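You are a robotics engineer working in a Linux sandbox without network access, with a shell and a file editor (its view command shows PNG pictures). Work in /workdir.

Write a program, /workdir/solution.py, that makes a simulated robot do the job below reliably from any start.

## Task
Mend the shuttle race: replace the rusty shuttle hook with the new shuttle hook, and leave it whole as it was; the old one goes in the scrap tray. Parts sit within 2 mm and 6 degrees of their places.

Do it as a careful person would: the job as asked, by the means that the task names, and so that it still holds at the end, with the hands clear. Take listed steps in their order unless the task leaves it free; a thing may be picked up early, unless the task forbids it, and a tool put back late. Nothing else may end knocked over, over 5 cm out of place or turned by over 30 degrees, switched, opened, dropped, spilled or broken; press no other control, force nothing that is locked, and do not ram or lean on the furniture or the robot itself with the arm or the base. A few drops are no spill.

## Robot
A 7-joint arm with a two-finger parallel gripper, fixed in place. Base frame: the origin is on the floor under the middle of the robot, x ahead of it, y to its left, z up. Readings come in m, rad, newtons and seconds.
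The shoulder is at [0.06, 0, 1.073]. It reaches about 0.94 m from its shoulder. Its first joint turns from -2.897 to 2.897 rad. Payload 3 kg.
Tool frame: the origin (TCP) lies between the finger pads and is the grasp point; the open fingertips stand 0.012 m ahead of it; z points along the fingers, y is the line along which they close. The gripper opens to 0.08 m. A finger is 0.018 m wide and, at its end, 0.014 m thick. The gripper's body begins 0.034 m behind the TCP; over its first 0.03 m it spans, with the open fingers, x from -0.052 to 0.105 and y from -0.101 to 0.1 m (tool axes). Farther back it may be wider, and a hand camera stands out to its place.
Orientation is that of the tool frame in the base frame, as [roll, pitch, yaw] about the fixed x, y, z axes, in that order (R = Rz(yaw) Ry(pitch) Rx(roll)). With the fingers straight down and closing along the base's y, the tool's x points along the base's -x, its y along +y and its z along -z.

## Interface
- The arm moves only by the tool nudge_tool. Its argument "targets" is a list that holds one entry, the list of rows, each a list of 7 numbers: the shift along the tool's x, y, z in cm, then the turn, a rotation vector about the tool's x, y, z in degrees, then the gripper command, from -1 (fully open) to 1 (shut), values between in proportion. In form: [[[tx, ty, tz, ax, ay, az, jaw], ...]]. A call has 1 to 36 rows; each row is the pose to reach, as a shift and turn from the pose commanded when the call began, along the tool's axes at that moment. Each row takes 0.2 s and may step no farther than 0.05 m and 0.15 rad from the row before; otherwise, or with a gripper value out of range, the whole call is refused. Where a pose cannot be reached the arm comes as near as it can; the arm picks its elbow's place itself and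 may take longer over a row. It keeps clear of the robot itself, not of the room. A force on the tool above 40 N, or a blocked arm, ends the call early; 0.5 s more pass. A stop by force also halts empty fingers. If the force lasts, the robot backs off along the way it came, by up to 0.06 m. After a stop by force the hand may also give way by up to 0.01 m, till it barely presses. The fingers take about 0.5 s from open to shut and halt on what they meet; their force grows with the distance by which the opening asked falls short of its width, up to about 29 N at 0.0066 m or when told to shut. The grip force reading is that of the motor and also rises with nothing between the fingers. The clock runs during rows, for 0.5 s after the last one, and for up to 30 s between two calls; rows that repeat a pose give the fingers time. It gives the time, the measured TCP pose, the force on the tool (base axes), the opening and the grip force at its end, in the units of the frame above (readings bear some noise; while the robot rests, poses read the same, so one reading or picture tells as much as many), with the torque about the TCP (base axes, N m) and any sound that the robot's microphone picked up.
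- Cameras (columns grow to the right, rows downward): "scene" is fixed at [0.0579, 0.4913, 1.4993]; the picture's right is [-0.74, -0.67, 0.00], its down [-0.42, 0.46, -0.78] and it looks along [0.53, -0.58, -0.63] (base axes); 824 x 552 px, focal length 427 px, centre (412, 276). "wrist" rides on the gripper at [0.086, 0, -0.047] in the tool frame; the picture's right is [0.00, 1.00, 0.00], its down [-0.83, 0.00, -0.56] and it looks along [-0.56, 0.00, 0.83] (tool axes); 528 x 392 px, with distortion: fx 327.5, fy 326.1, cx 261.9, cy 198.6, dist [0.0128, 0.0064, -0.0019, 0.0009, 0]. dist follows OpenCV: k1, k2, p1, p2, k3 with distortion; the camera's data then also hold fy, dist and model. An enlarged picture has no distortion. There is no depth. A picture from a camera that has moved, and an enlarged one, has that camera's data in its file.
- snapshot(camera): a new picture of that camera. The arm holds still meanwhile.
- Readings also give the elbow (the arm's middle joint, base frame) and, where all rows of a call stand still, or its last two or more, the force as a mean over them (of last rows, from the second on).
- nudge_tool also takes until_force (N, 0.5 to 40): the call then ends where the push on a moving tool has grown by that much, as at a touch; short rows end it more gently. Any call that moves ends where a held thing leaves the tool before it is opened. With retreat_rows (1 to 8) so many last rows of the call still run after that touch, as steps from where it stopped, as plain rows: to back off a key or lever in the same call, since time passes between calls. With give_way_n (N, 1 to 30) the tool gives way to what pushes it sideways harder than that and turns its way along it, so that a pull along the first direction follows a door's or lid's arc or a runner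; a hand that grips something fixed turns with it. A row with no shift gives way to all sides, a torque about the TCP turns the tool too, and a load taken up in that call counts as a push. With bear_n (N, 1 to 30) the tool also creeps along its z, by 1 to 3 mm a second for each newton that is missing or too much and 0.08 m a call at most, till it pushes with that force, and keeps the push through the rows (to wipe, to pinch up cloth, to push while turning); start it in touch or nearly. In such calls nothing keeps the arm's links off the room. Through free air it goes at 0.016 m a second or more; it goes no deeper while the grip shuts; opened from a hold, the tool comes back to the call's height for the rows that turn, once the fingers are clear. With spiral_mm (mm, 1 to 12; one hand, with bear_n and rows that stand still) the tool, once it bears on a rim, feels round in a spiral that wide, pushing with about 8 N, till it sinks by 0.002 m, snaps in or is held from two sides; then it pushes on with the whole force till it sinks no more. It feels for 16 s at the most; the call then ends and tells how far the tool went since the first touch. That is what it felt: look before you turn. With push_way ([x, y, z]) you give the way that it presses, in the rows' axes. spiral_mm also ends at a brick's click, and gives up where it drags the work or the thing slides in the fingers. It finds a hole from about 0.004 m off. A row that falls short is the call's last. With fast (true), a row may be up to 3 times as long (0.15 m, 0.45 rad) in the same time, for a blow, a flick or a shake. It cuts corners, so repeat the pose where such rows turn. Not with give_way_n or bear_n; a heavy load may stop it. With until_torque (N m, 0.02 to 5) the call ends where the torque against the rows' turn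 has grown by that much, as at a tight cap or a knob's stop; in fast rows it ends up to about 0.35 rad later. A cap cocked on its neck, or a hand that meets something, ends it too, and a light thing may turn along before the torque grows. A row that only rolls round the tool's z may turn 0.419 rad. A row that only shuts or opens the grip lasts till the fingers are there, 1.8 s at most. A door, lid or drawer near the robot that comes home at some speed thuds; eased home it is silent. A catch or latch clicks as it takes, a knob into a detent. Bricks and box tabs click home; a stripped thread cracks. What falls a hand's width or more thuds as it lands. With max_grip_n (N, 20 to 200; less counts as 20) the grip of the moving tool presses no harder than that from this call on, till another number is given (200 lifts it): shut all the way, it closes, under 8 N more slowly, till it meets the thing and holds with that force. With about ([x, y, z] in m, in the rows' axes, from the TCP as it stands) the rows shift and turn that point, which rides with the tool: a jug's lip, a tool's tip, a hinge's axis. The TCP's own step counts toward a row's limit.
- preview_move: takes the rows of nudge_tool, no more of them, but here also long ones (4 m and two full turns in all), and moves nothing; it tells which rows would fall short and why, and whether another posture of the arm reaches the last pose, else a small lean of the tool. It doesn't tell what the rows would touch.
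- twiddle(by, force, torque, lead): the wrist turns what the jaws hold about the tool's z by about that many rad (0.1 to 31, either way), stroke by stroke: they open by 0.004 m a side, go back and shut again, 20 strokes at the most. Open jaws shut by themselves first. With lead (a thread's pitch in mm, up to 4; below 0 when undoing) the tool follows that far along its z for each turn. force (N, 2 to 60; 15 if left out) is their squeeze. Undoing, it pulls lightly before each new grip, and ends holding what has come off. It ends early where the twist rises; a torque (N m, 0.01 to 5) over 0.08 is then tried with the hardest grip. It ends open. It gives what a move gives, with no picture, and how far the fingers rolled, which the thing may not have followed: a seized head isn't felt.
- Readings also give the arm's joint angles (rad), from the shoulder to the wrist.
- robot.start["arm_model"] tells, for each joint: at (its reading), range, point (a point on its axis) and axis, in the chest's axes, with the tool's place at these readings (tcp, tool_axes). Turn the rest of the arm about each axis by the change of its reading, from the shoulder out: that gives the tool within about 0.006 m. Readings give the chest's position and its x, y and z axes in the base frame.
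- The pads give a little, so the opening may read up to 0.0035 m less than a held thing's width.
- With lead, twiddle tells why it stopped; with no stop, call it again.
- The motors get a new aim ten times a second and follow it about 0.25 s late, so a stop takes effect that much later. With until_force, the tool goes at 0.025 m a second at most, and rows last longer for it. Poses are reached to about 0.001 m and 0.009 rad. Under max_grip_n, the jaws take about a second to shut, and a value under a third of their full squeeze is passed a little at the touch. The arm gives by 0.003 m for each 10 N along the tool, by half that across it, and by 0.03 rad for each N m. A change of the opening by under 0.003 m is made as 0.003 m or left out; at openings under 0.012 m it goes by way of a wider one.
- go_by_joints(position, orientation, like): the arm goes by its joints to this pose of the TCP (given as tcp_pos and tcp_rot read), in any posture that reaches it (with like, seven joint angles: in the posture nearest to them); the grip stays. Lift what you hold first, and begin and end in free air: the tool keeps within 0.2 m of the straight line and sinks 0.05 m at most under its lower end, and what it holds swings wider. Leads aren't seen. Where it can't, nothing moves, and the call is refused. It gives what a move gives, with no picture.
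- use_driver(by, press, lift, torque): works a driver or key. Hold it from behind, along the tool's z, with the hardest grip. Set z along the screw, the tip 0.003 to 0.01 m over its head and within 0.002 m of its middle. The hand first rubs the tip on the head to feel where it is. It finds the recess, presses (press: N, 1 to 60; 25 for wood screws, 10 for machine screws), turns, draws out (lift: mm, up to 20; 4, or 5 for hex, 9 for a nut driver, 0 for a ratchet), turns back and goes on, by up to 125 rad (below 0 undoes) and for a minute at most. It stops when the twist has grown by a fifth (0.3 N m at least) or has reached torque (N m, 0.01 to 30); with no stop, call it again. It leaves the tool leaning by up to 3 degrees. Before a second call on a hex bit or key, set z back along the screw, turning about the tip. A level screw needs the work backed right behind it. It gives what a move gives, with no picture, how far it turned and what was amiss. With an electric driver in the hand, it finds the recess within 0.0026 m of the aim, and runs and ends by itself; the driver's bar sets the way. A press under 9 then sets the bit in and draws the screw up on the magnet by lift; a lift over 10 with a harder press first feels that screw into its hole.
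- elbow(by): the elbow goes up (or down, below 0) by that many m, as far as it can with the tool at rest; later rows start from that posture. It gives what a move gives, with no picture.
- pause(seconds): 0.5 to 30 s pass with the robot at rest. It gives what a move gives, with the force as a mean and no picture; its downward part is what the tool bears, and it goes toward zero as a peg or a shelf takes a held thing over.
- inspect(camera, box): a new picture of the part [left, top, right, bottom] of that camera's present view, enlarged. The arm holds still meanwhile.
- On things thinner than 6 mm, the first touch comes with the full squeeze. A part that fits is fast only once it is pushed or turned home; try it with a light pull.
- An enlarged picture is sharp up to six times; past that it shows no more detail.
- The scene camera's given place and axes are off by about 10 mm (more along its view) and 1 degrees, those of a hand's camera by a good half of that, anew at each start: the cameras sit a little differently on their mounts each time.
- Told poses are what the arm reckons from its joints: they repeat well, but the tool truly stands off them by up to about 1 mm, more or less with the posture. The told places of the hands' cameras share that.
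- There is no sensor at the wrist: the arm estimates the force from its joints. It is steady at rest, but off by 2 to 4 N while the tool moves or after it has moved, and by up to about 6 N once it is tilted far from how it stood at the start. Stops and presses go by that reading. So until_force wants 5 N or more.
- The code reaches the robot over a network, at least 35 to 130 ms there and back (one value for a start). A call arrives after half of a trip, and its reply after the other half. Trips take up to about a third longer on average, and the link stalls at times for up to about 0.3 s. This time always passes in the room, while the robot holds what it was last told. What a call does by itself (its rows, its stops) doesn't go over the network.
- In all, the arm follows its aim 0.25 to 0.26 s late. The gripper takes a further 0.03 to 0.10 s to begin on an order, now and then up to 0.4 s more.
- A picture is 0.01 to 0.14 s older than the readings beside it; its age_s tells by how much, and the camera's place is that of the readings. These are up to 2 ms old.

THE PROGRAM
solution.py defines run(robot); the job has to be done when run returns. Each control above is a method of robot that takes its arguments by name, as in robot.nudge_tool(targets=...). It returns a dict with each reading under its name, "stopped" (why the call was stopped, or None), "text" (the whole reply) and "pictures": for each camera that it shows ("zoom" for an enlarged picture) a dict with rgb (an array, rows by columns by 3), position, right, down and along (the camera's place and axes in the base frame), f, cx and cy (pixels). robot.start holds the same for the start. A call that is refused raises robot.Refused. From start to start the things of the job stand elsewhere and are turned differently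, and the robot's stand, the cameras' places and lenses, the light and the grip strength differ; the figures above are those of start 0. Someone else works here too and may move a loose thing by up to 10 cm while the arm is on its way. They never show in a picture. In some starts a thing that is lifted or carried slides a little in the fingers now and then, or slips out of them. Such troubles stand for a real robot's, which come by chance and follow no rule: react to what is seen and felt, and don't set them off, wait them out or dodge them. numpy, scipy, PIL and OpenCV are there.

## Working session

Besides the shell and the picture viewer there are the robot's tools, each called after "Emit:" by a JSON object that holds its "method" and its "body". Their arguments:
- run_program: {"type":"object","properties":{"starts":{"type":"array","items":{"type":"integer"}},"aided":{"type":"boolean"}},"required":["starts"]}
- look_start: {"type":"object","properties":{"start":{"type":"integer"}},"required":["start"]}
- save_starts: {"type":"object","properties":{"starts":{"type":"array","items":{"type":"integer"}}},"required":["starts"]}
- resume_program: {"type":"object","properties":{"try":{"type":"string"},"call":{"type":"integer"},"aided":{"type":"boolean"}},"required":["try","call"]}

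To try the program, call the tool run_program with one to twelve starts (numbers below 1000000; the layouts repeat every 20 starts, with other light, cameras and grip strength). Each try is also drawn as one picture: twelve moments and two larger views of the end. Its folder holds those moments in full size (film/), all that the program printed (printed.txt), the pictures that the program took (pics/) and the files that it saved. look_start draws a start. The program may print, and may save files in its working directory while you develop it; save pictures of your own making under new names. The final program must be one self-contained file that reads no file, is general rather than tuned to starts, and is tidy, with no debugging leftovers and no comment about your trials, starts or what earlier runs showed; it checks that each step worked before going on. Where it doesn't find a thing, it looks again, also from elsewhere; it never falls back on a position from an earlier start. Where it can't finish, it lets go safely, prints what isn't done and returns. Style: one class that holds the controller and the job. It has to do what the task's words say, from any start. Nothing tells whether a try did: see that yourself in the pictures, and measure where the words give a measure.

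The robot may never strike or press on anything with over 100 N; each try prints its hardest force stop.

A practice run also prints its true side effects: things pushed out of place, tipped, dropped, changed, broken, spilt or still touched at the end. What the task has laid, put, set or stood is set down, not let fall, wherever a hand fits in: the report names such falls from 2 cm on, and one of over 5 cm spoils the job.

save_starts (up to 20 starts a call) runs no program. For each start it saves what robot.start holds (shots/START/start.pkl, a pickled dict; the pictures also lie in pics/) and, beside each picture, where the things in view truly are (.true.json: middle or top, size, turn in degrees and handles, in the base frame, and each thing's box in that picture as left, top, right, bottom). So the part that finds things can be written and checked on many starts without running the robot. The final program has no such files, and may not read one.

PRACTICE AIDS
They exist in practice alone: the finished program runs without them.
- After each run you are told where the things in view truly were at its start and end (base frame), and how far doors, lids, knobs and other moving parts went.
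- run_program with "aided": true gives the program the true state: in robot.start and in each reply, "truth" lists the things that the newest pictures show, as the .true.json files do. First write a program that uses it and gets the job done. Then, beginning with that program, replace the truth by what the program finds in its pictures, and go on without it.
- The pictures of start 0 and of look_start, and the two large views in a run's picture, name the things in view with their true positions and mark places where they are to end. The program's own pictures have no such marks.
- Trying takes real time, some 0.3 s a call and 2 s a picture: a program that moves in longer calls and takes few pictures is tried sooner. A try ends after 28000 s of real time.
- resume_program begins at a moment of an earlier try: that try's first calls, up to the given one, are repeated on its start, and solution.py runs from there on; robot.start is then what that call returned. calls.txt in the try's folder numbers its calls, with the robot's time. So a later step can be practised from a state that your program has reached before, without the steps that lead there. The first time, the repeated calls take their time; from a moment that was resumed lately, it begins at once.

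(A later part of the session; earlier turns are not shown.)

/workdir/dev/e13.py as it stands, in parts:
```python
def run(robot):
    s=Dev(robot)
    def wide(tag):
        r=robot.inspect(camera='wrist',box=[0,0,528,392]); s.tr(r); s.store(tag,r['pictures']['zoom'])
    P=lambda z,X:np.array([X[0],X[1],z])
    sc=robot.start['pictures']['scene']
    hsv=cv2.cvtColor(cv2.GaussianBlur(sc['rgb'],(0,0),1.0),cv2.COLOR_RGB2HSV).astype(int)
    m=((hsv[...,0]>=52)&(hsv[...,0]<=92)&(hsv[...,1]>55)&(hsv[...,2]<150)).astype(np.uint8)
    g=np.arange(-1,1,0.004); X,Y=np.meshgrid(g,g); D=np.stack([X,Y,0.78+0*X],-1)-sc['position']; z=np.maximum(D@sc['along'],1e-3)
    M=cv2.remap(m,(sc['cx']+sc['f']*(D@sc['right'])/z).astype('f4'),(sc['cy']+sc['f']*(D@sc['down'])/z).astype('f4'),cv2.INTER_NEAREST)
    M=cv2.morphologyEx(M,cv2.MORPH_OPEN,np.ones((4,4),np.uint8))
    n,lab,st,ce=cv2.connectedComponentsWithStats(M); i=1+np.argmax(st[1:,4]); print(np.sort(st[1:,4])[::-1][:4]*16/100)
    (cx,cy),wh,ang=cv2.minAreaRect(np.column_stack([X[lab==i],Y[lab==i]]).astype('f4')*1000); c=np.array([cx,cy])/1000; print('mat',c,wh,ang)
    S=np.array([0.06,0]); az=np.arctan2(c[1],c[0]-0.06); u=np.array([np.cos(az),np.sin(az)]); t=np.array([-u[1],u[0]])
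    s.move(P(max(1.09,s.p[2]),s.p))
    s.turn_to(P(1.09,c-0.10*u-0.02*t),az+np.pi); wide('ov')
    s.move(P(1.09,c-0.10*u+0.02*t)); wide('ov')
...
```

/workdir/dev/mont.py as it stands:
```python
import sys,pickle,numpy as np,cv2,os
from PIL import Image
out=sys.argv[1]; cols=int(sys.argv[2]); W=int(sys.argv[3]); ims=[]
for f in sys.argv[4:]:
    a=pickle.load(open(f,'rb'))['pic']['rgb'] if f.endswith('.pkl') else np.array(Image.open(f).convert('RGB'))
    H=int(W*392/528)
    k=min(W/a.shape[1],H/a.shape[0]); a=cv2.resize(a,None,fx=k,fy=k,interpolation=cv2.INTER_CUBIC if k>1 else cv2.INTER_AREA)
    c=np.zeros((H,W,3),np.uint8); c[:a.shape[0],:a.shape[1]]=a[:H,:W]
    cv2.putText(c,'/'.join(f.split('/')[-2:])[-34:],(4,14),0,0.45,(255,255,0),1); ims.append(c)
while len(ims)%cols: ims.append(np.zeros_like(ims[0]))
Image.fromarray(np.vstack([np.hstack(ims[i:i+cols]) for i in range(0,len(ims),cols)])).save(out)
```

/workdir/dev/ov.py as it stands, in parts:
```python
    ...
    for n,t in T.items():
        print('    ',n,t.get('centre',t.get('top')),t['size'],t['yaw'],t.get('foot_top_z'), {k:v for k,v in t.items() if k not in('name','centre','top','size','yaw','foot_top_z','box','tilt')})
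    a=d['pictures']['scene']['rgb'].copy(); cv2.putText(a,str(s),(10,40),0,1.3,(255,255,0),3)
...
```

View /workdir/dev/a.png

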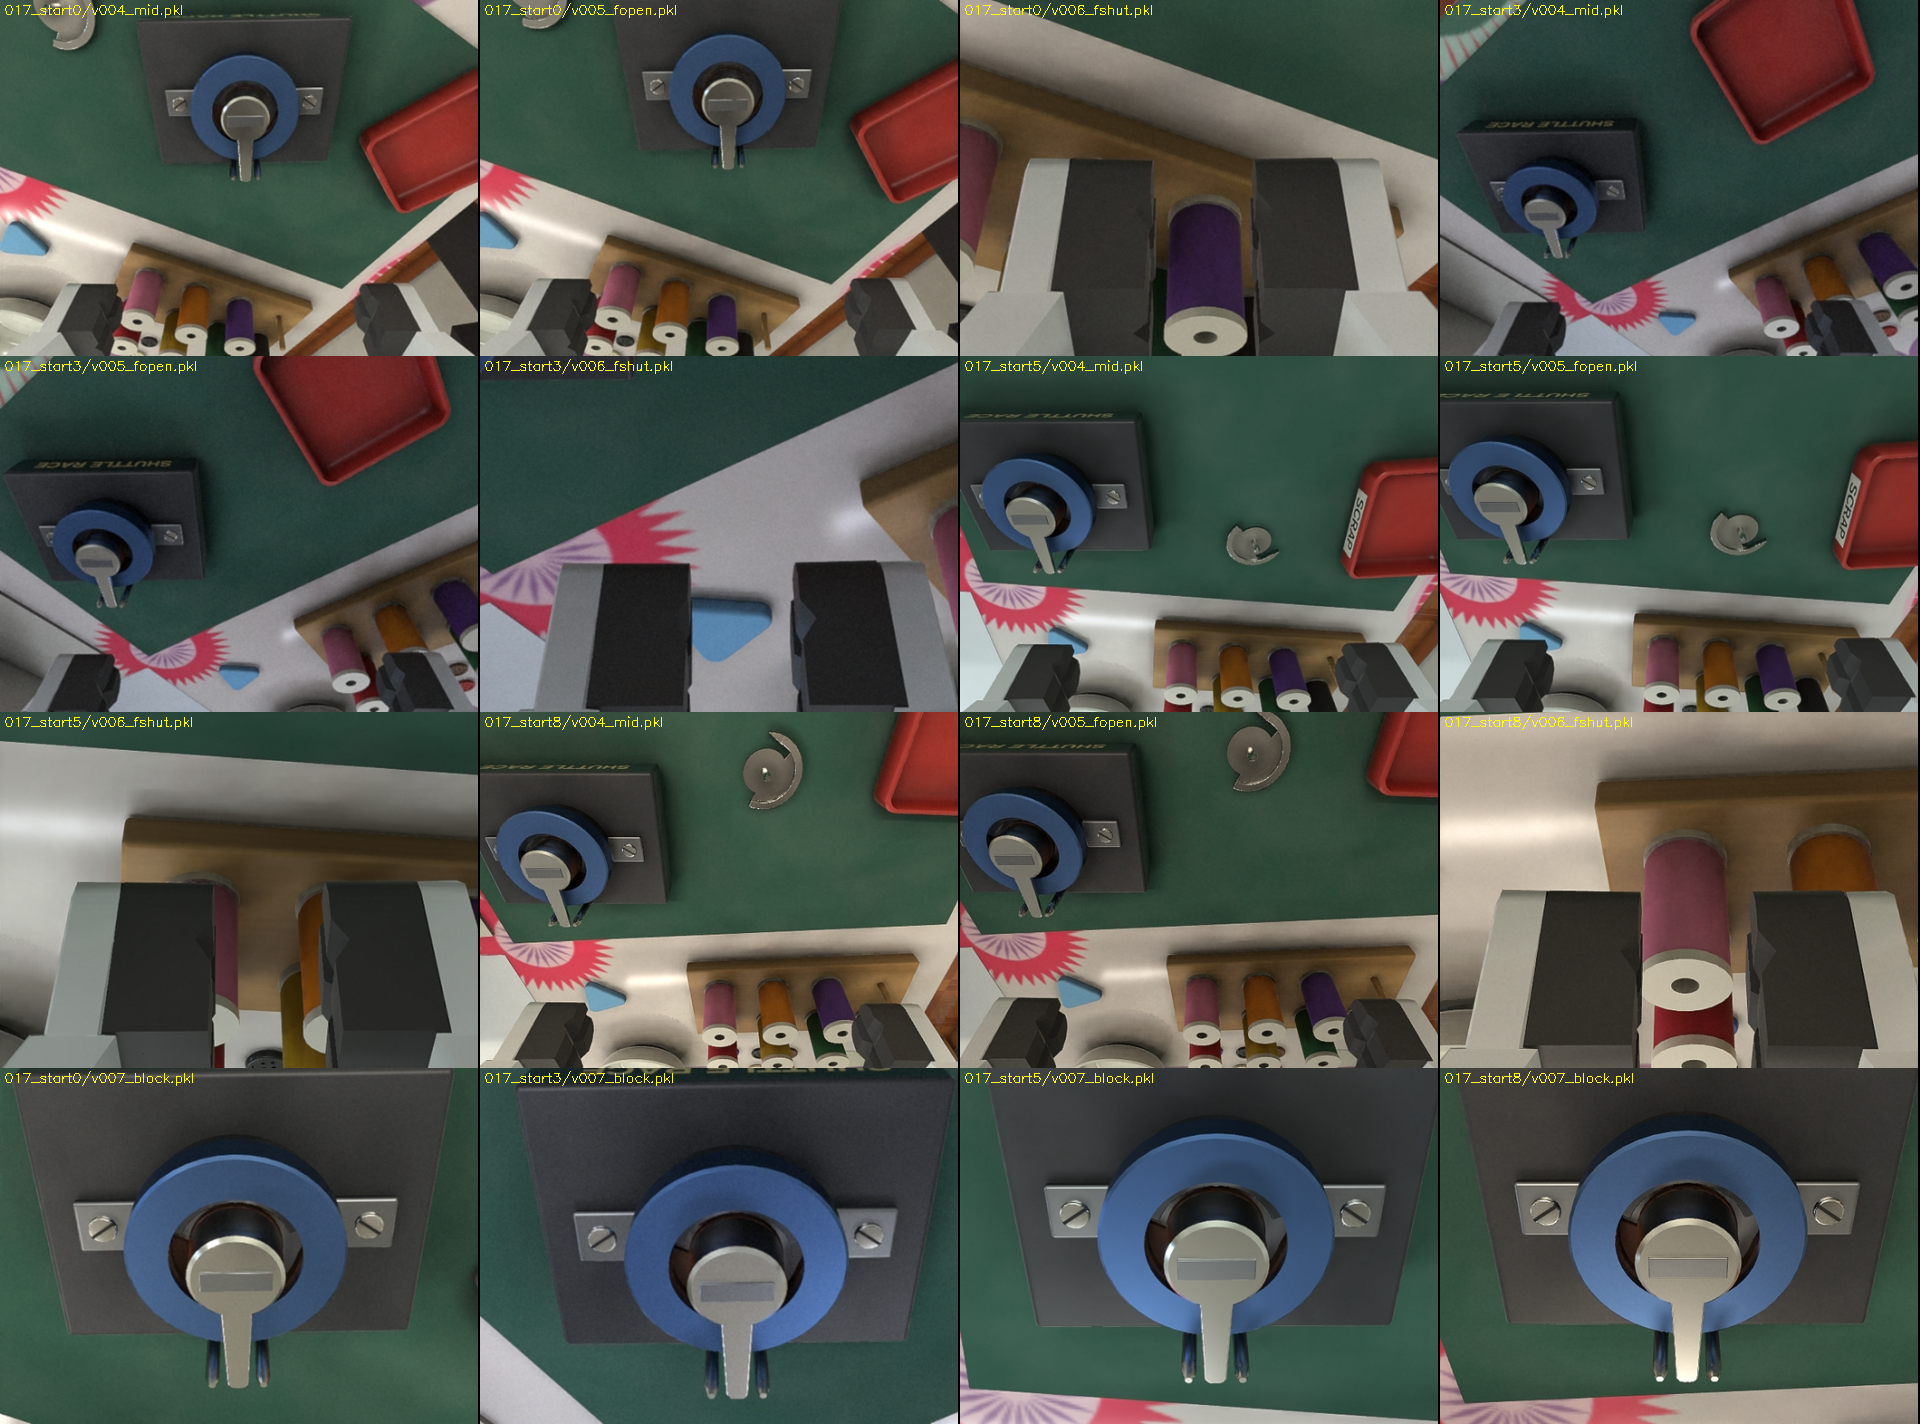

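View /workdir/dev/b.png

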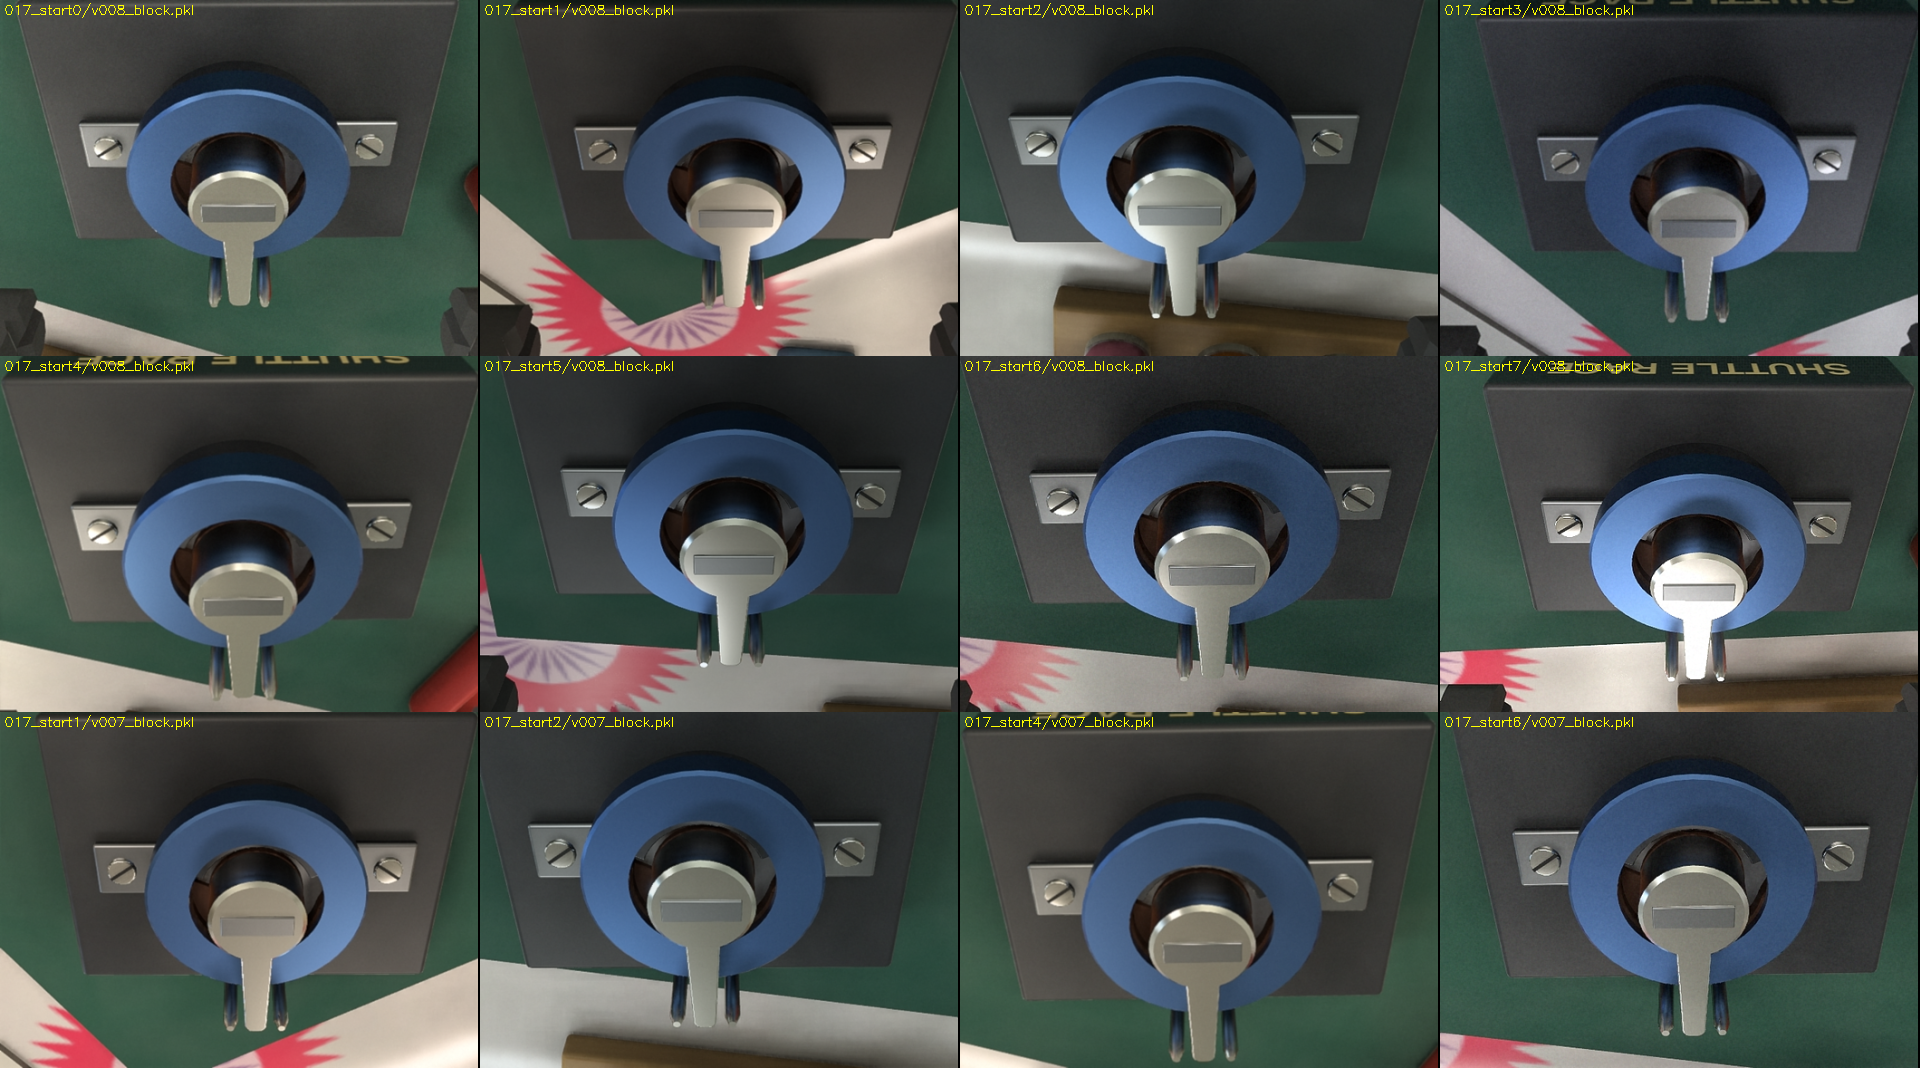

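```bash
cd /workdir; for r in 004_start11 005_start11 006_start11 007_start11 009_start11 011_start11 012_start11 014_start0; do echo $r: $(cd runs/$r; ls v*.pkl | sed 's/.pkl//' | tr '\n' ' '); done; python3 dev/mont.py dev/a.png 5 384 runs/011_start11/v*.pkl; python3 -c "
from PIL import Image; print(Image.open('dev/a.png').size)"
```

```text
004_start11: v001_full v002_z v003_full v004_z v005_full v006_z v007_full v008_z v009_h v010_h v011_h
005_start11: v001_finger v002_shut v003_shut v004_precase v005_case_grip v006_case_up v007_case_down v008_bobbin v009_bobbin v010_bobbin
006_start11: v001_bob_grip v002_bob_up v003_bob_down v004_ring_grip v005_ring_up v006_ring_down v007_rusty v008_rusty v009_rusty v010_hook_grip v011_hook_up v012_hook_down v013_cup v014_cup v015_cup
007_start11: v001_cal v002_cal v003_cal v004_cal v005_cal v006_cal v007_cal v008_cal v009_cal v010_fr v011_fl v012_open v013_shut v014_case v015_case v016_case v017_bob v018_bob v019_bob v020_ring v021_ring v022_ring v023_hook v024_hook v025_hook v026_under_case v027_under_ring v028_under_bob
009_start11: v001_s v002_s v003_s v004_s v005_s v006_s v007_s v008_s v009_s v010_s v011_s v012_s v013_s v014_s v015_s v016_s v017_s v018_s v019_s v020_s v021_s v022_s v023_s v024_s v025_s v026_s v027_s v028_s v029_s v030_s v031_s v032_s v033_s v034_s v035_s v036_s v037_s v038_s
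011_start11: v001_hook_grip v002_hook_hover v003_hook_after v004_hook_in v005_ring_mat v006_ring_hover v007_ring_after v008_ring_in v009_bob_mat v010_bob_hover v011_bob_after v012_bob_in v013_case_mat v014_case_hover v015_case_after v016_case_in
012_start11: v001_ring-18 v002_ring-15 v003_ring-12 v004_ring-9 v005_ring-6 v006_ring-3 v007_ring0 v008_ring3 v009_ring6 v010_ring9 v011_ring12 v012_ring15 v013_ring18 v014_bob-18 v015_bob-15 v016_bob-12 v017_bob-9 v018_bob-6 v019_bob-3 v020_bob0 v021_bob3 v022_bob6 v023_bob9 v024_bob12 v025_bob15 v026_bob18 v027_case-18 v028_case-15 v029_case-12 v030_case-9 v031_case-6 v032_case-3 v033_case0 v034_case3 v035_case6 v036_case9 v037_case12 v038_case15 v039_case18
014_start0: v001_over v002_pre v003_pre v004_pre v005_low v006_low v007_up
(1920, 1140)
```

View /workdir/dev/a.png

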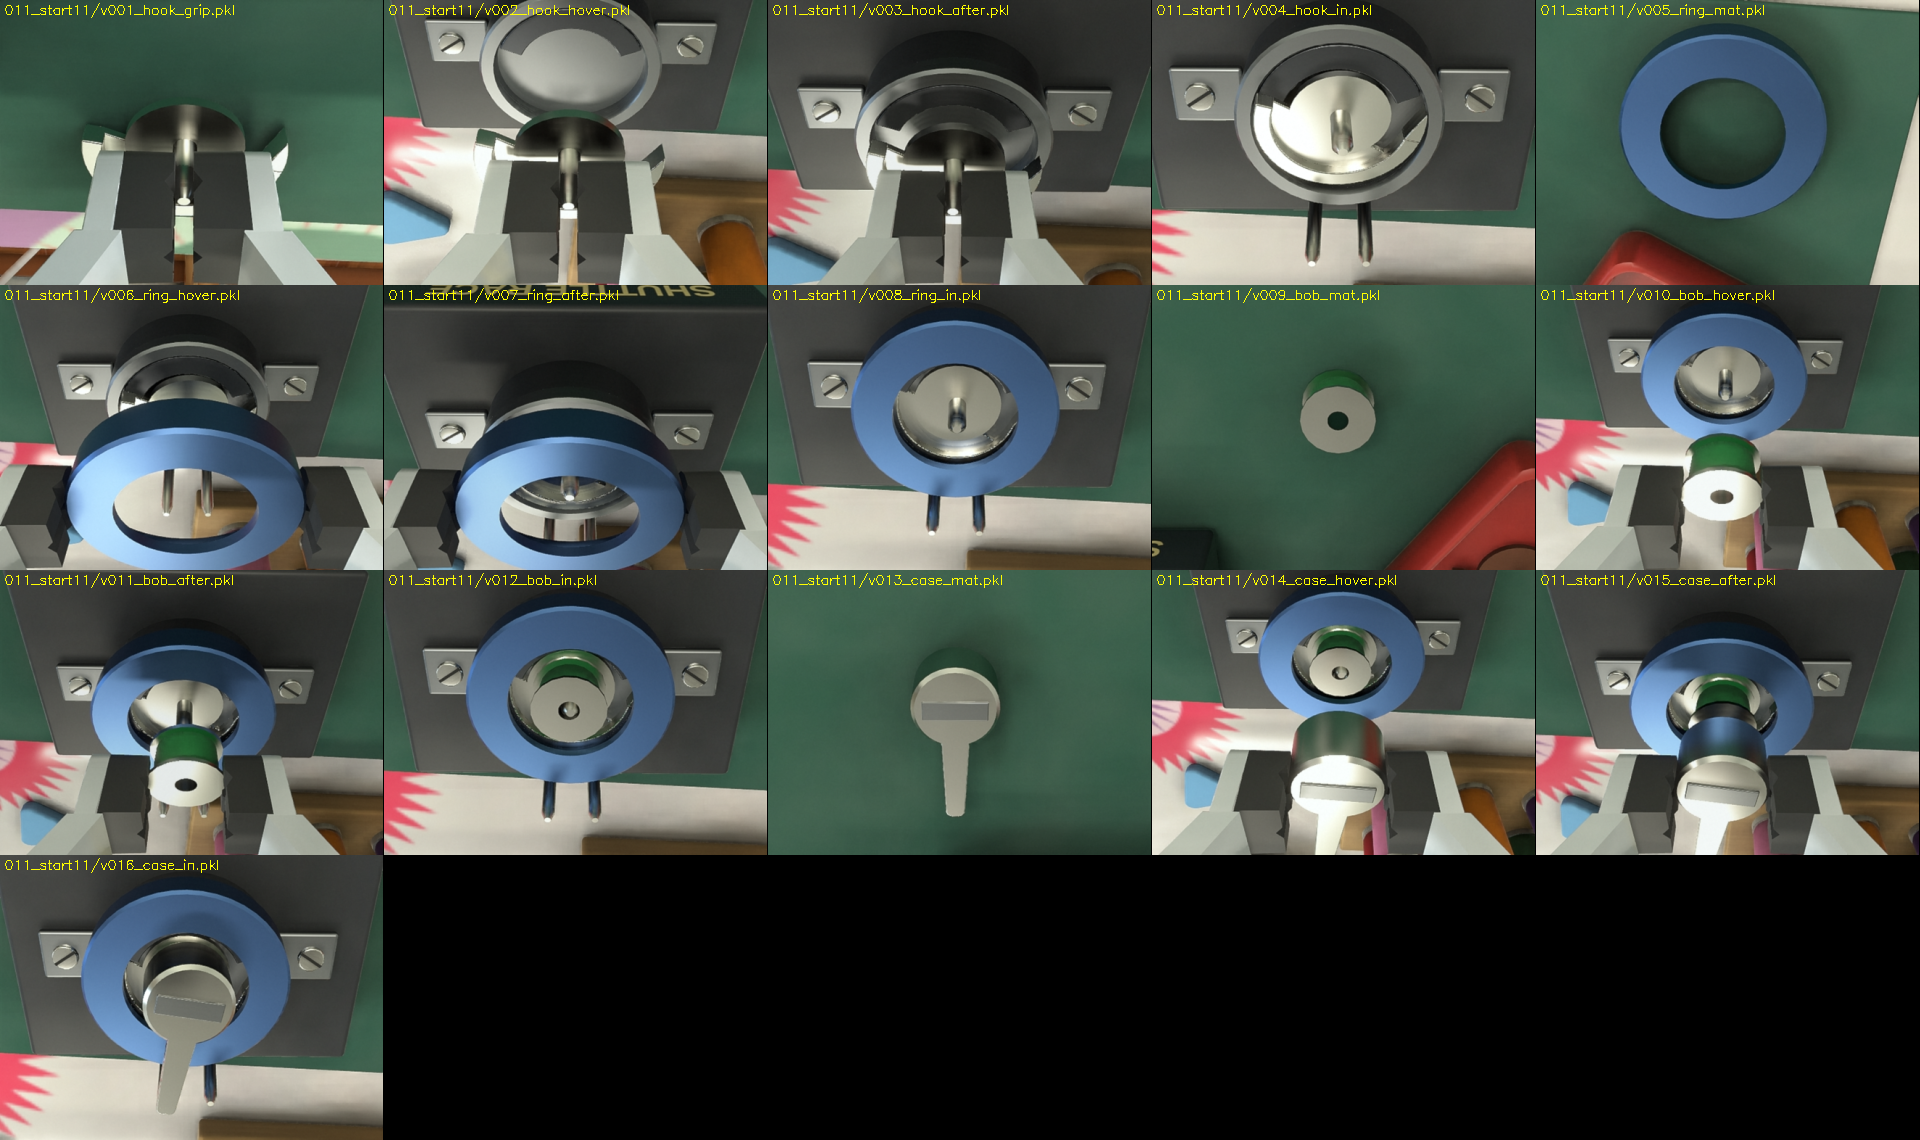

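```bash
mkdir -p /workdir/src; cd /workdir; cat > src/a_head.py <<'EOF'
"""Mend the shuttle race: strip it, scrap the rusty hook, fit the new one and rebuild it.

Lengths are in mm and angles in degrees. A pose is a 4 x 4 matrix. A part's own frame has
its origin on the part's axis, at its underside. An outline is an array of edge points,
each row a position and the direction of the edge there.
"""
from types import SimpleNamespace

import cv2
import numpy as np
from numpy.linalg import inv, norm
from scipy.spatial.transform import Rotation


def moved(start, change):
    """A pose shifted by change[:3] and turned about its origin by the vector change[3:]."""
    result = start.copy()
    result[:3, 3] += change[:3]
    result[:3, :3] = cv2.Rodrigues(np.radians(np.array(change[3:], float)))[0] @ start[:3, :3]
    return result


def level(x, y, z, yaw=0.0):
    return moved(np.eye(4), [x, y, z, 0, 0, yaw])


def yaw_of(pose):
    return np.degrees(np.arctan2(pose[1, 0], pose[0, 0]))


def tilt_of(pose):
    return np.degrees(np.arccos(min(1.0, abs(pose[2, 2]))))


def wrap(angle):
    return (angle + 180) % 360 - 180


def carried(pose, points):
    return points[..., :3] @ pose[:3, :3].T + pose[:3, 3]


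def polar(radius, angle, z):
    return radius * np.cos(np.radians(angle)), radius * np.sin(np.radians(angle)), z


def arc(radius, z, first=0, last=360, at=(0, 0), pitch=1.5):
    count = max(8, int(radius * np.radians(last - first) / pitch))
    t = np.radians(first + (last - first) * (np.arange(count) + 0.5) / count)
    return np.column_stack([at[0] + radius * np.cos(t), at[1] + radius * np.sin(t), z + 0 * t,
                            -np.sin(t), np.cos(t), 0 * t])


def line(a, b, pitch=1.0):
    span = np.subtract(b, a, dtype=float)
    count = max(2, int(norm(span) / pitch))
    t = (np.arange(count)[:, None] + 0.5) / count
    return np.hstack([a + t * span, np.tile(span / norm(span), (count, 1))])


def mirrored(*pieces):
    """Outline pieces together with their mirror images across x = 0."""
    half = np.vstack(pieces)
    return np.vstack([half, half * [-1, 1, 1, -1, 1, 1]])


EOF
cat > src/b_shapes.py <<'EOF'
PLATE = mirrored(line((55, -40, 23.5), (55, 40, 23.5), 4), line((0, 42.5, 23.5), (52, 42.5, 23.5), 4),
                 line((0, -42.5, 23.5), (52, -42.5, 23.5), 4))
EARS = mirrored(line((44, -7, 26.5), (44, 7, 26.5)), line((33, 7.8, 26.5), (43, 7.8, 26.5)),
                line((33, -7.8, 26.5), (43, -7.8, 26.5)), arc(4, 27.4, at=(36.8, 0), pitch=1))
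CUP = arc(21.7, 41)
RING = np.vstack([arc(28, 10, pitch=3), arc(28.9, 9.1, pitch=3), arc(17.3, 10)])
BOBBIN = np.vstack([arc(10.2, 12, pitch=1), arc(2.9, 12, pitch=0.7)])
CASE = np.vstack([arc(11.1, 14.5, 112, 428), arc(12.4, 13.3, 112, 428),
                  mirrored(line((3.8, 11.5, 14.5), (2.7, 35, 14.5)), line((0, 37, 14.5), (1.5, 37, 14.5)),
                           line((9, -2, 15.3), (9, 2, 15.3)), line((0, 2.5, 15.3), (8, 2.5, 15.3)),
                           line((0, -2.5, 15.3), (8, -2.5, 15.3)))])
HOOK = np.vstack([arc(20.8, 5, -10, 183), arc(16.55, 5, -10, 171, pitch=3), arc(12.35, 2.8, 142, 348, pitch=1),
                  line(polar(16.55, -12, 5), polar(20.8, -12, 5), 0.5),
                  line(polar(16.55, 172, 5), polar(20.9, 193, 5), 0.7),
                  line(polar(12.35, -6.4, 2.8), polar(16.5, -11.6, 2.8), 0.7),
                  line(polar(12.35, 134, 2.8), polar(16.5, 139, 2.8), 0.7), arc(1.1, 15)])
TRAY = mirrored(line((42.5, -30, 19), (42.5, 30, 19), 3), line((0, 37.5, 19), (35, 37.5, 19), 3),
                line((0, -37.5, 19), (35, -37.5, 19), 3), line((39.5, -30, 19), (39.5, 30, 19), 3),
                line((0, 34.5, 19), (35, 34.5, 19), 3), line((0, -34.5, 19), (35, -34.5, 19), 3))

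MOUNT = np.eye(4)
MOUNT[:3, :3] = Rotation.from_euler('xyz', [-34.2, 0, 90], degrees=True).as_matrix()
MOUNT[:3, 3] = 85.6, -0.2, -47.3
PAD_FACE = np.array([[0, 0, 1, 8.75], [1, 0, 0, 0], [0, 1, 0, 0], [0, 0, 0, 1.0]])


EOF
cat > src/c_vision.py <<'EOF'
class ShuttleRace:
    @staticmethod
    def view_of(picture, opening=80.0):
        camera = np.eye(4)
        axes = np.column_stack([picture['right'], picture['down'], picture['along']])
        camera[:3, :3] = Rotation.from_matrix(axes).as_matrix()
        camera[:3, 3] = 1000 * np.asarray(picture['position'])
        return SimpleNamespace(
            image=cv2.GaussianBlur(picture['rgb'].astype('f4'), (0, 0), 0.9), f=picture['f'],
            centre=np.array([picture['cx'], picture['cy']]) - 0.5, tool=camera @ inv(MOUNT), opening=opening)

    def to_camera(self, view, pose):
        return self.lens @ inv(view.tool) @ pose

    @staticmethod
    def pixels(view, to_camera, points):
        seen = carried(to_camera, points)
        return view.centre + view.f * seen[..., :2] / np.maximum(seen[..., 2:], 1.0)

    @staticmethod
    def sample(view, pixels):
        return cv2.remap(view.image, pixels.astype('f4'), None, cv2.INTER_LINEAR,
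                         borderMode=cv2.BORDER_REPLICATE)

    @staticmethod
    def inside(view, pixels, margin=3):
        return ((pixels > margin) & (pixels < np.array(view.image.shape[1::-1]) - 1 - margin)).all(-1)

    @staticmethod
    def finger_boxes(opening):
        half = opening / 2
        right = np.array([[[-9, half, -10], [9, half + 14, 9]], [[-7, half, 9], [7, half + 13, 12]],
                          [[-11, half, -40], [11, half + 26, -8]]])
        left = right.copy()
        left[:, :, 1] = -right[:, ::-1, 1]
        return np.vstack([right, left])

    def unhidden(self, view, pose, points, screens=()):
        """Which points show in the view, with neither a finger nor a screen (a box in tool axes) before them."""
        eye = inv(self.lens)[:3, 3]
        rays = carried(inv(view.tool) @ pose, points) - eye + 1e-6
        free = self.inside(view, self.pixels(view, self.to_camera(view, pose), points))
        for low, high in [*self.finger_boxes(view.opening), *screens]:
            a, b = (low - 0.5 - eye) / rays, (high + 0.5 - eye) / rays
            free &= np.minimum(a, b).max(-1) > np.minimum(np.maximum(a, b).min(-1), 1.0)
        return free

    def edges(self, view, to_camera, outline, reach):
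        """The picture's edges next to an outline, within reach mm: places, normals and weights."""
        at = self.pixels(view, to_camera, outline)
        along = self.pixels(view, to_camera, outline[:, :3] + 0.1 * outline[:, 3:]) - at
        along /= norm(along, axis=1, keepdims=True) + 1e-9
        normal = along[:, ::-1] * [-1, 1]
        span = max(2.0, reach * view.f / carried(to_camera, outline)[:, 2].mean())
        steps = np.arange(-np.ceil(span) - 1.5, np.ceil(span) + 1.6, 0.5)
        across = at[:, None] + normal[:, None] * steps[:, None]
        profile = sum(self.sample(view, across + k * along[:, None]) for k in (-1.5, 0, 1.5)) / 3
        slope = norm(profile[:, 2:] - profile[:, :-2], axis=-1)
        before, here, after, steps = slope[:, :-2], slope[:, 1:-1], slope[:, 2:], steps[2:-2]
        merit = (here >= before) * (here >= after) * here / (here + 10) * np.exp(-(steps / span) ** 2)
        best = np.arange(len(at)), merit.argmax(1)
        bend = np.minimum(before[best] - 2 * here[best] + after[best], -1e-6)
        offset = steps[best[1]] + np.clip(0.25 * (before[best] - after[best]) / bend, -0.5, 0.5)
        weight = (merit[best] > 0) * self.inside(view, at) * here[best] ** 2 / (here[best] ** 2 + 16)
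        return at + normal * offset[:, None], normal, weight, span

    def align(self, sights, spread, reaches):
        """Fit changes, of about the given spread, that lay outlines on the edges in their pictures.

        sights(change) lists (view, to_camera, outline). Gives the change and each sight's share of matched edge.
        """
        spread = np.array(spread, float)
        change = np.zeros(len(spread))
        for reach in reaches:
            found = [self.edges(*sight, reach) for sight in sights(change)]
            weight = np.concatenate([edge[2] for edge in found])
            width = np.concatenate([np.full(len(edge[2]), max(0.6, edge[3] / 4)) for edge in found])

            def misfit(trial):
                return np.concatenate([((self.pixels(*sight) - edge[0]) * edge[1]).sum(1)
                                       for sight, edge in zip(sights(trial), found)])

            error = misfit(change)
            slope = np.column_stack([(misfit(change + 0.01 * unit) - error) / 0.01 for unit in np.eye(len(change))])
            step = 0 * change
            for _ in range(6):
                trust = weight / (1 + ((error + slope @ step) / width) ** 2) / width ** 2 / 4
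                step = np.linalg.solve(slope.T * trust @ slope + np.diag(spread ** -2),
                                       -slope.T @ (trust * error) - change / spread ** 2)
            change = change + step
        matched = weight * np.exp(-(misfit(change) / 1.2) ** 2)
        ends = np.cumsum([len(edge[2]) for edge in found])[:-1]
        return change, [part.mean() for part in np.split(matched, ends)]

    def flat(self, view, pose, half, cell):
        """The view laid out on the x-y plane of a pose, and where it really shows that plane."""
        axis = np.arange(-half, half + cell / 2, cell)
        points = np.stack([*np.meshgrid(axis, axis), np.zeros((len(axis), len(axis)))], -1)
        pixels = self.pixels(view, self.to_camera(view, pose), points)
        return self.sample(view, pixels), self.inside(view, pixels), points

    def scan(self, view, outline, about, radius, yaws, count=3):
        """The poses in the plane of about, within radius of it, at which an outline fits the view best."""
        height = np.median(outline[:, 2])
        outline = outline[abs(outline[:, 2] - height) < 4]
        plane = about @ level(0, 0, height)
        cell = max(0.4, 0.8 * norm(self.to_camera(view, plane)[:3, 3]) / view.f, radius / 150)
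        size = int(norm(outline[:, :2], axis=1).max() / cell) + 2
        image, shown, points = self.flat(view, plane, radius + size * cell, cell)
        gradient = cv2.Sobel(image, -1, 1, 0) + 1j * cv2.Sobel(image, -1, 0, 1)
        field = shown * (gradient ** 2).sum(-1) / ((abs(gradient) ** 2).sum(-1) + 30 ** 2)
        field = cv2.GaussianBlur(np.dstack([field.real, field.imag]).astype('f4'), (0, 0), 0.7)
        scores = []
        for yaw in yaws:
            turned = level(0, 0, 0, yaw)
            column, row = np.rint(carried(turned, outline)[:, :2] / cell).astype(int).T + size
            double = 2 * np.arctan2(*carried(turned, outline[:, 3:])[:, 1::-1].T)
            template = np.zeros((2 * size + 1, 2 * size + 1, 2), 'f4')
            np.add.at(template, (row, column), -np.column_stack([np.cos(double), np.sin(double)]) / len(row))
            scores.append(cv2.matchTemplate(field, template, cv2.TM_CCORR))
        best, which = np.max(scores, 0), np.argmax(scores, 0)
        points = points[size:-size, size:-size]
        poses = []
        for _ in range(count):
            peak = np.unravel_index(best.argmax(), best.shape)
            poses.append(about @ level(*points[peak], yaws[which[peak]]))
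            best[norm(points - points[peak], axis=-1) < max(2.0, radius / 20)] = -1
        return poses

    def refine(self, view, outline, pose, spread, reaches=(1.5, 0.8, 0.5, 0.3, 0.3), screens=(), axes=np.eye(4)):
        """A pose fitted to one view, and its share of matched edge. The spread counts along axes."""
        shown = self.unhidden(view, pose, outline, screens)
        if shown.mean() < 0.2:
            return pose, 0.0
        start, to_camera = inv(axes) @ pose, self.to_camera(view, axes)
        change, (match,) = self.align(lambda d: [(view, to_camera @ moved(start, d), outline[shown])], spread, reaches)
        return axes @ moved(start, change), match

    @staticmethod
    def pad_outline(opening):
        half = opening / 2
        return mirrored(line((half + 8.12, -4.5, 0), (half + 8.12, 8, 0), 0.5),
                        line((half + 1, -6.17, 0), (half + 6, -6.17, 0)),
                        line((half + 1, 8.7, 0), (half + 12, 8.7, 0)))
EOF
cat > dev/vt.py <<'EOF'
import pickle,glob,sys,os,time
W='/workdir/'
def source(parts=None):
    return ''.join(open(f).read() for f in sorted(glob.glob(W+'src/*.py')))
exec(source())
from PIL import Image
np.set_printoptions(precision=2,suppress=True,linewidth=170)
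def load(f):
    d=pickle.load(open(sorted(glob.glob(W+'runs/'+f))[0],'rb')); v=ShuttleRace.view_of(d['pic'],d['w']*1000); v.truth=d['truth']; v.rgb=d['pic']['rgb']; v.name=f; return v
def new():
    s=ShuttleRace.__new__(ShuttleRace); s.lens=inv(MOUNT); return s
def tpose(v,n,z=None):
    t=v.truth[n]; c=np.array(t['centre'])*1000; T=level(c[0],c[1],t['foot_top_z'][0]*1000 if z is None else z,t['yaw'])
    return T@level(0,-4.2 if 'hook' in n else -12.3 if 'case' in n else 0,0)
def draw(s,v,items,k=1.0,text=''):
    im=cv2.resize(v.rgb,None,fx=k,fy=k,interpolation=cv2.INTER_CUBIC)
    for pose,o in items:
        sh=s.unhidden(v,pose,o)
        for (u,w),b in zip(s.pixels(v,s.to_camera(v,pose),o),sh):
            cv2.circle(im,(int(((u+.5)*k-.5)*16),int(((w+.5)*k-.5)*16)),12,(255,0,0) if b else (255,255,0),-1,cv2.LINE_AA,4)
    cv2.putText(im,text,(4,14),0,0.45,(255,255,0),1); return im
def grid(ims,cols,f='dev/a.png',w=None):
    H=max(i.shape[0] for i in ims); Wd=max(i.shape[1] for i in ims); out=[]
    for i in ims:
        c=np.zeros((H,Wd,3),np.uint8); c[:i.shape[0],:i.shape[1]]=i; out.append(c)
    while len(out)%cols: out.append(np.zeros_like(out[0]))
    im=Image.fromarray(np.vstack([np.hstack(out[i:i+cols]) for i in range(0,len(out),cols)]))
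    if w: im=im.resize((w,im.height*w//im.width),Image.LANCZOS)
    im.save(W+f)
def xyz(T): return np.array([*T[:3,3],yaw_of(T)])
EOF
cat > dev/t1.py <<'EOF'
from vt import *
ims=[]; out={}
for st in range(10):
    s=new(); r=f'017_start{st}/'; fs,fo,b1,b2,mid=[load(r+k+'*') for k in ('v006','v005','v007','v008','v004')]
    t0=time.time()
    o=s.pad_outline(fs.opening); face=fs.tool@PAD_FACE
    c=[s.refine(fs,o,p,[5,5,5,.01,.01,.01],axes=np.eye(4)) if 0 else None for p in []]
    best=None
    for p in s.scan(fs,o,face,14,[0]):
        T=s.to_camera(fs,p); ch,(m,)=s.align(lambda d:[(fs,moved(T,[*d,0,0,0]),o)],[5,5,5],(1.5,1,0.6,0.4,0.3))
        if best is None or m>best[0]: best=(m,moved(T,[*ch,0,0,0]))
    s.lens=best[1]@inv(PAD_FACE)
    B=np.vstack([PLATE,EARS])
    P=[]
    for v in (b1,b2):
        g=tpose(v,'race block',777)
        P.append(max((s.refine(v,B,p,[3,3,3,.01,.01,3]) for p in s.scan(v,B,g,15,np.arange(-6,7,2))),key=lambda a:a[1]))
    L0=s.lens; Bp=P[1][0]
    def lens(d): return np.diag([1+d[6]/100,1+d[6]/100,1,1])@inv(moved(inv(L0),d[:6]))
    def sights(d):
        L=lens(d); b=moved(Bp,[*d[7:10],0,0,d[10]]); ring=b@level(d[11],d[12],34+d[13])
        return [(v,L@PAD_FACE,s.pad_outline(v.opening)) for v in (fs,fo)]+[(v,L@inv(v.tool)@T,o) for v in (b1,b2) for T,o in ((b,EARS),(ring,RING))]
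    d,m=s.align(sights,[3,3,3,1,1,1,1,3,3,3,2,.5,.5,.01],(1.5,1,0.6,0.4,0.3,0.3))
    s.lens=lens(d); b=moved(Bp,[*d[7:10],0,0,d[10]])
    cam=inv(moved(inv(L0),d[:6])); cam=inv(cam)
    print(st,'first',round(best[0],2),np.array([p[1] for p in P]),'dpos',cam[:3,3]-MOUNT[:3,3],'rot/f',d[3:7],'block',xyz(b)-xyz(g),'ring',d[11:13],'m',np.array(m),round(time.time()-t0,1))
    out[st]=(s.lens,b)
    ims+=[draw(s,fs,[(fs.tool@PAD_FACE,o)]),draw(s,b2,[(b,B),(b@level(d[11],d[12],34),RING),(b@level(0,0,38),CASE)])]
pickle.dump(out,open('cal17.pkl','wb'))
grid(ims[:12],4,w=1920)
EOF
cd dev; python3 t1.py
```

```text
0 first 0.57 [0.6  0.56] dpos [ 0.6  -1.39 -1.96] rot/f [-0.45  0.1  -0.44  0.66] block [-3.57  0.96 -0.53  0.81] ring [-0.04 -0.09] m [0.27 0.91 0.64 0.68 0.63 0.71] 0.2
1 first 0.69 [0.56 0.56] dpos [-2.72 -1.3   5.12] rot/f [ 0.25 -0.93  0.95  0.97] block [-8.29  3.81 -5.69 -0.32] ring [-0.17 -0.11] m [0.5  0.71 0.7  0.68 0.77 0.7 ] 0.2
2 first 0.56 [0.51 0.5 ] dpos [ 4.47 -7.18  1.38] rot/f [-0.23 -0.72 -2.33  1.17] block [5.01 7.38 4.6  2.64] ring [ 0.83 -0.13] m [0.47 0.47 0.58 0.46 0.6  0.28] 0.2
3 first 0.73 [0.37 0.36] dpos [-5.27 -0.18  6.85] rot/f [-0.11  0.7   1.12  0.64] block [-9.11  2.98 -7.69 -0.27] ring [ 0.15 -0.13] m [0.5  0.55 0.7  0.68 0.7  0.71] 0.2
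4 first 0.46 [0.49 0.48] dpos [-5.12 -2.91 14.07] rot/f [-0.83 -0.21 -0.64  0.27] block [-8.45 -4.46 -3.93  0.59] ring [ 0.58 -0.43] m [0.32 0.36 0.68 0.67 0.61 0.74] 0.2
5 first 0.58 [0.5  0.52] dpos [ 1.94  3.99 -0.36] rot/f [-0.61 -0.23 -0.34 -0.58] block [ 5.02 -9.57  4.7   0.08] ring [ 0.89 -0.15] m [0.44 0.34 0.53 0.44 0.58 0.33] 0.2
6 first 0.49 [0.54 0.52] dpos [-0.18  5.6   6.52] rot/f [-0.09 -0.82  0.61  0.2 ] block [ 4.58 -5.49  3.11  0.07] ring [-0.52 -0.5 ] m [0.49 0.36 0.61 0.33 0.65 0.3 ] 0.2
7 first 0.75 [0.5  0.37] dpos [ 1.   -2.02  5.  ] rot/f [0.34 0.16 1.08 0.05] block [-9.59 -0.25 -5.87 -0.94] ring [ 0.09 -0.17] m [0.53 0.71 0.76 0.69 0.72 0.71] 0.2
8 first 0.53 [0.59 0.53] dpos [-3.18 -2.41  5.15] rot/f [-0.8  -0.7  -1.45 -0.04] block [-4.04 -3.67  1.09  0.55] ring [ 0.93 -0.04] m [0.47 0.53 0.62 0.46 0.64 0.48] 0.2
9 first 0.5 [0.55 0.54] dpos [ 0.13 -2.26 -6.58] rot/f [ 0.11  0.1  -0.55  1.11] block [-2.34 -2.06 -1.48  0.38] ring [ 0.04 -0.18] m [0.26 0.87 0.7  0.66 0.69 0.67] 0.2
```

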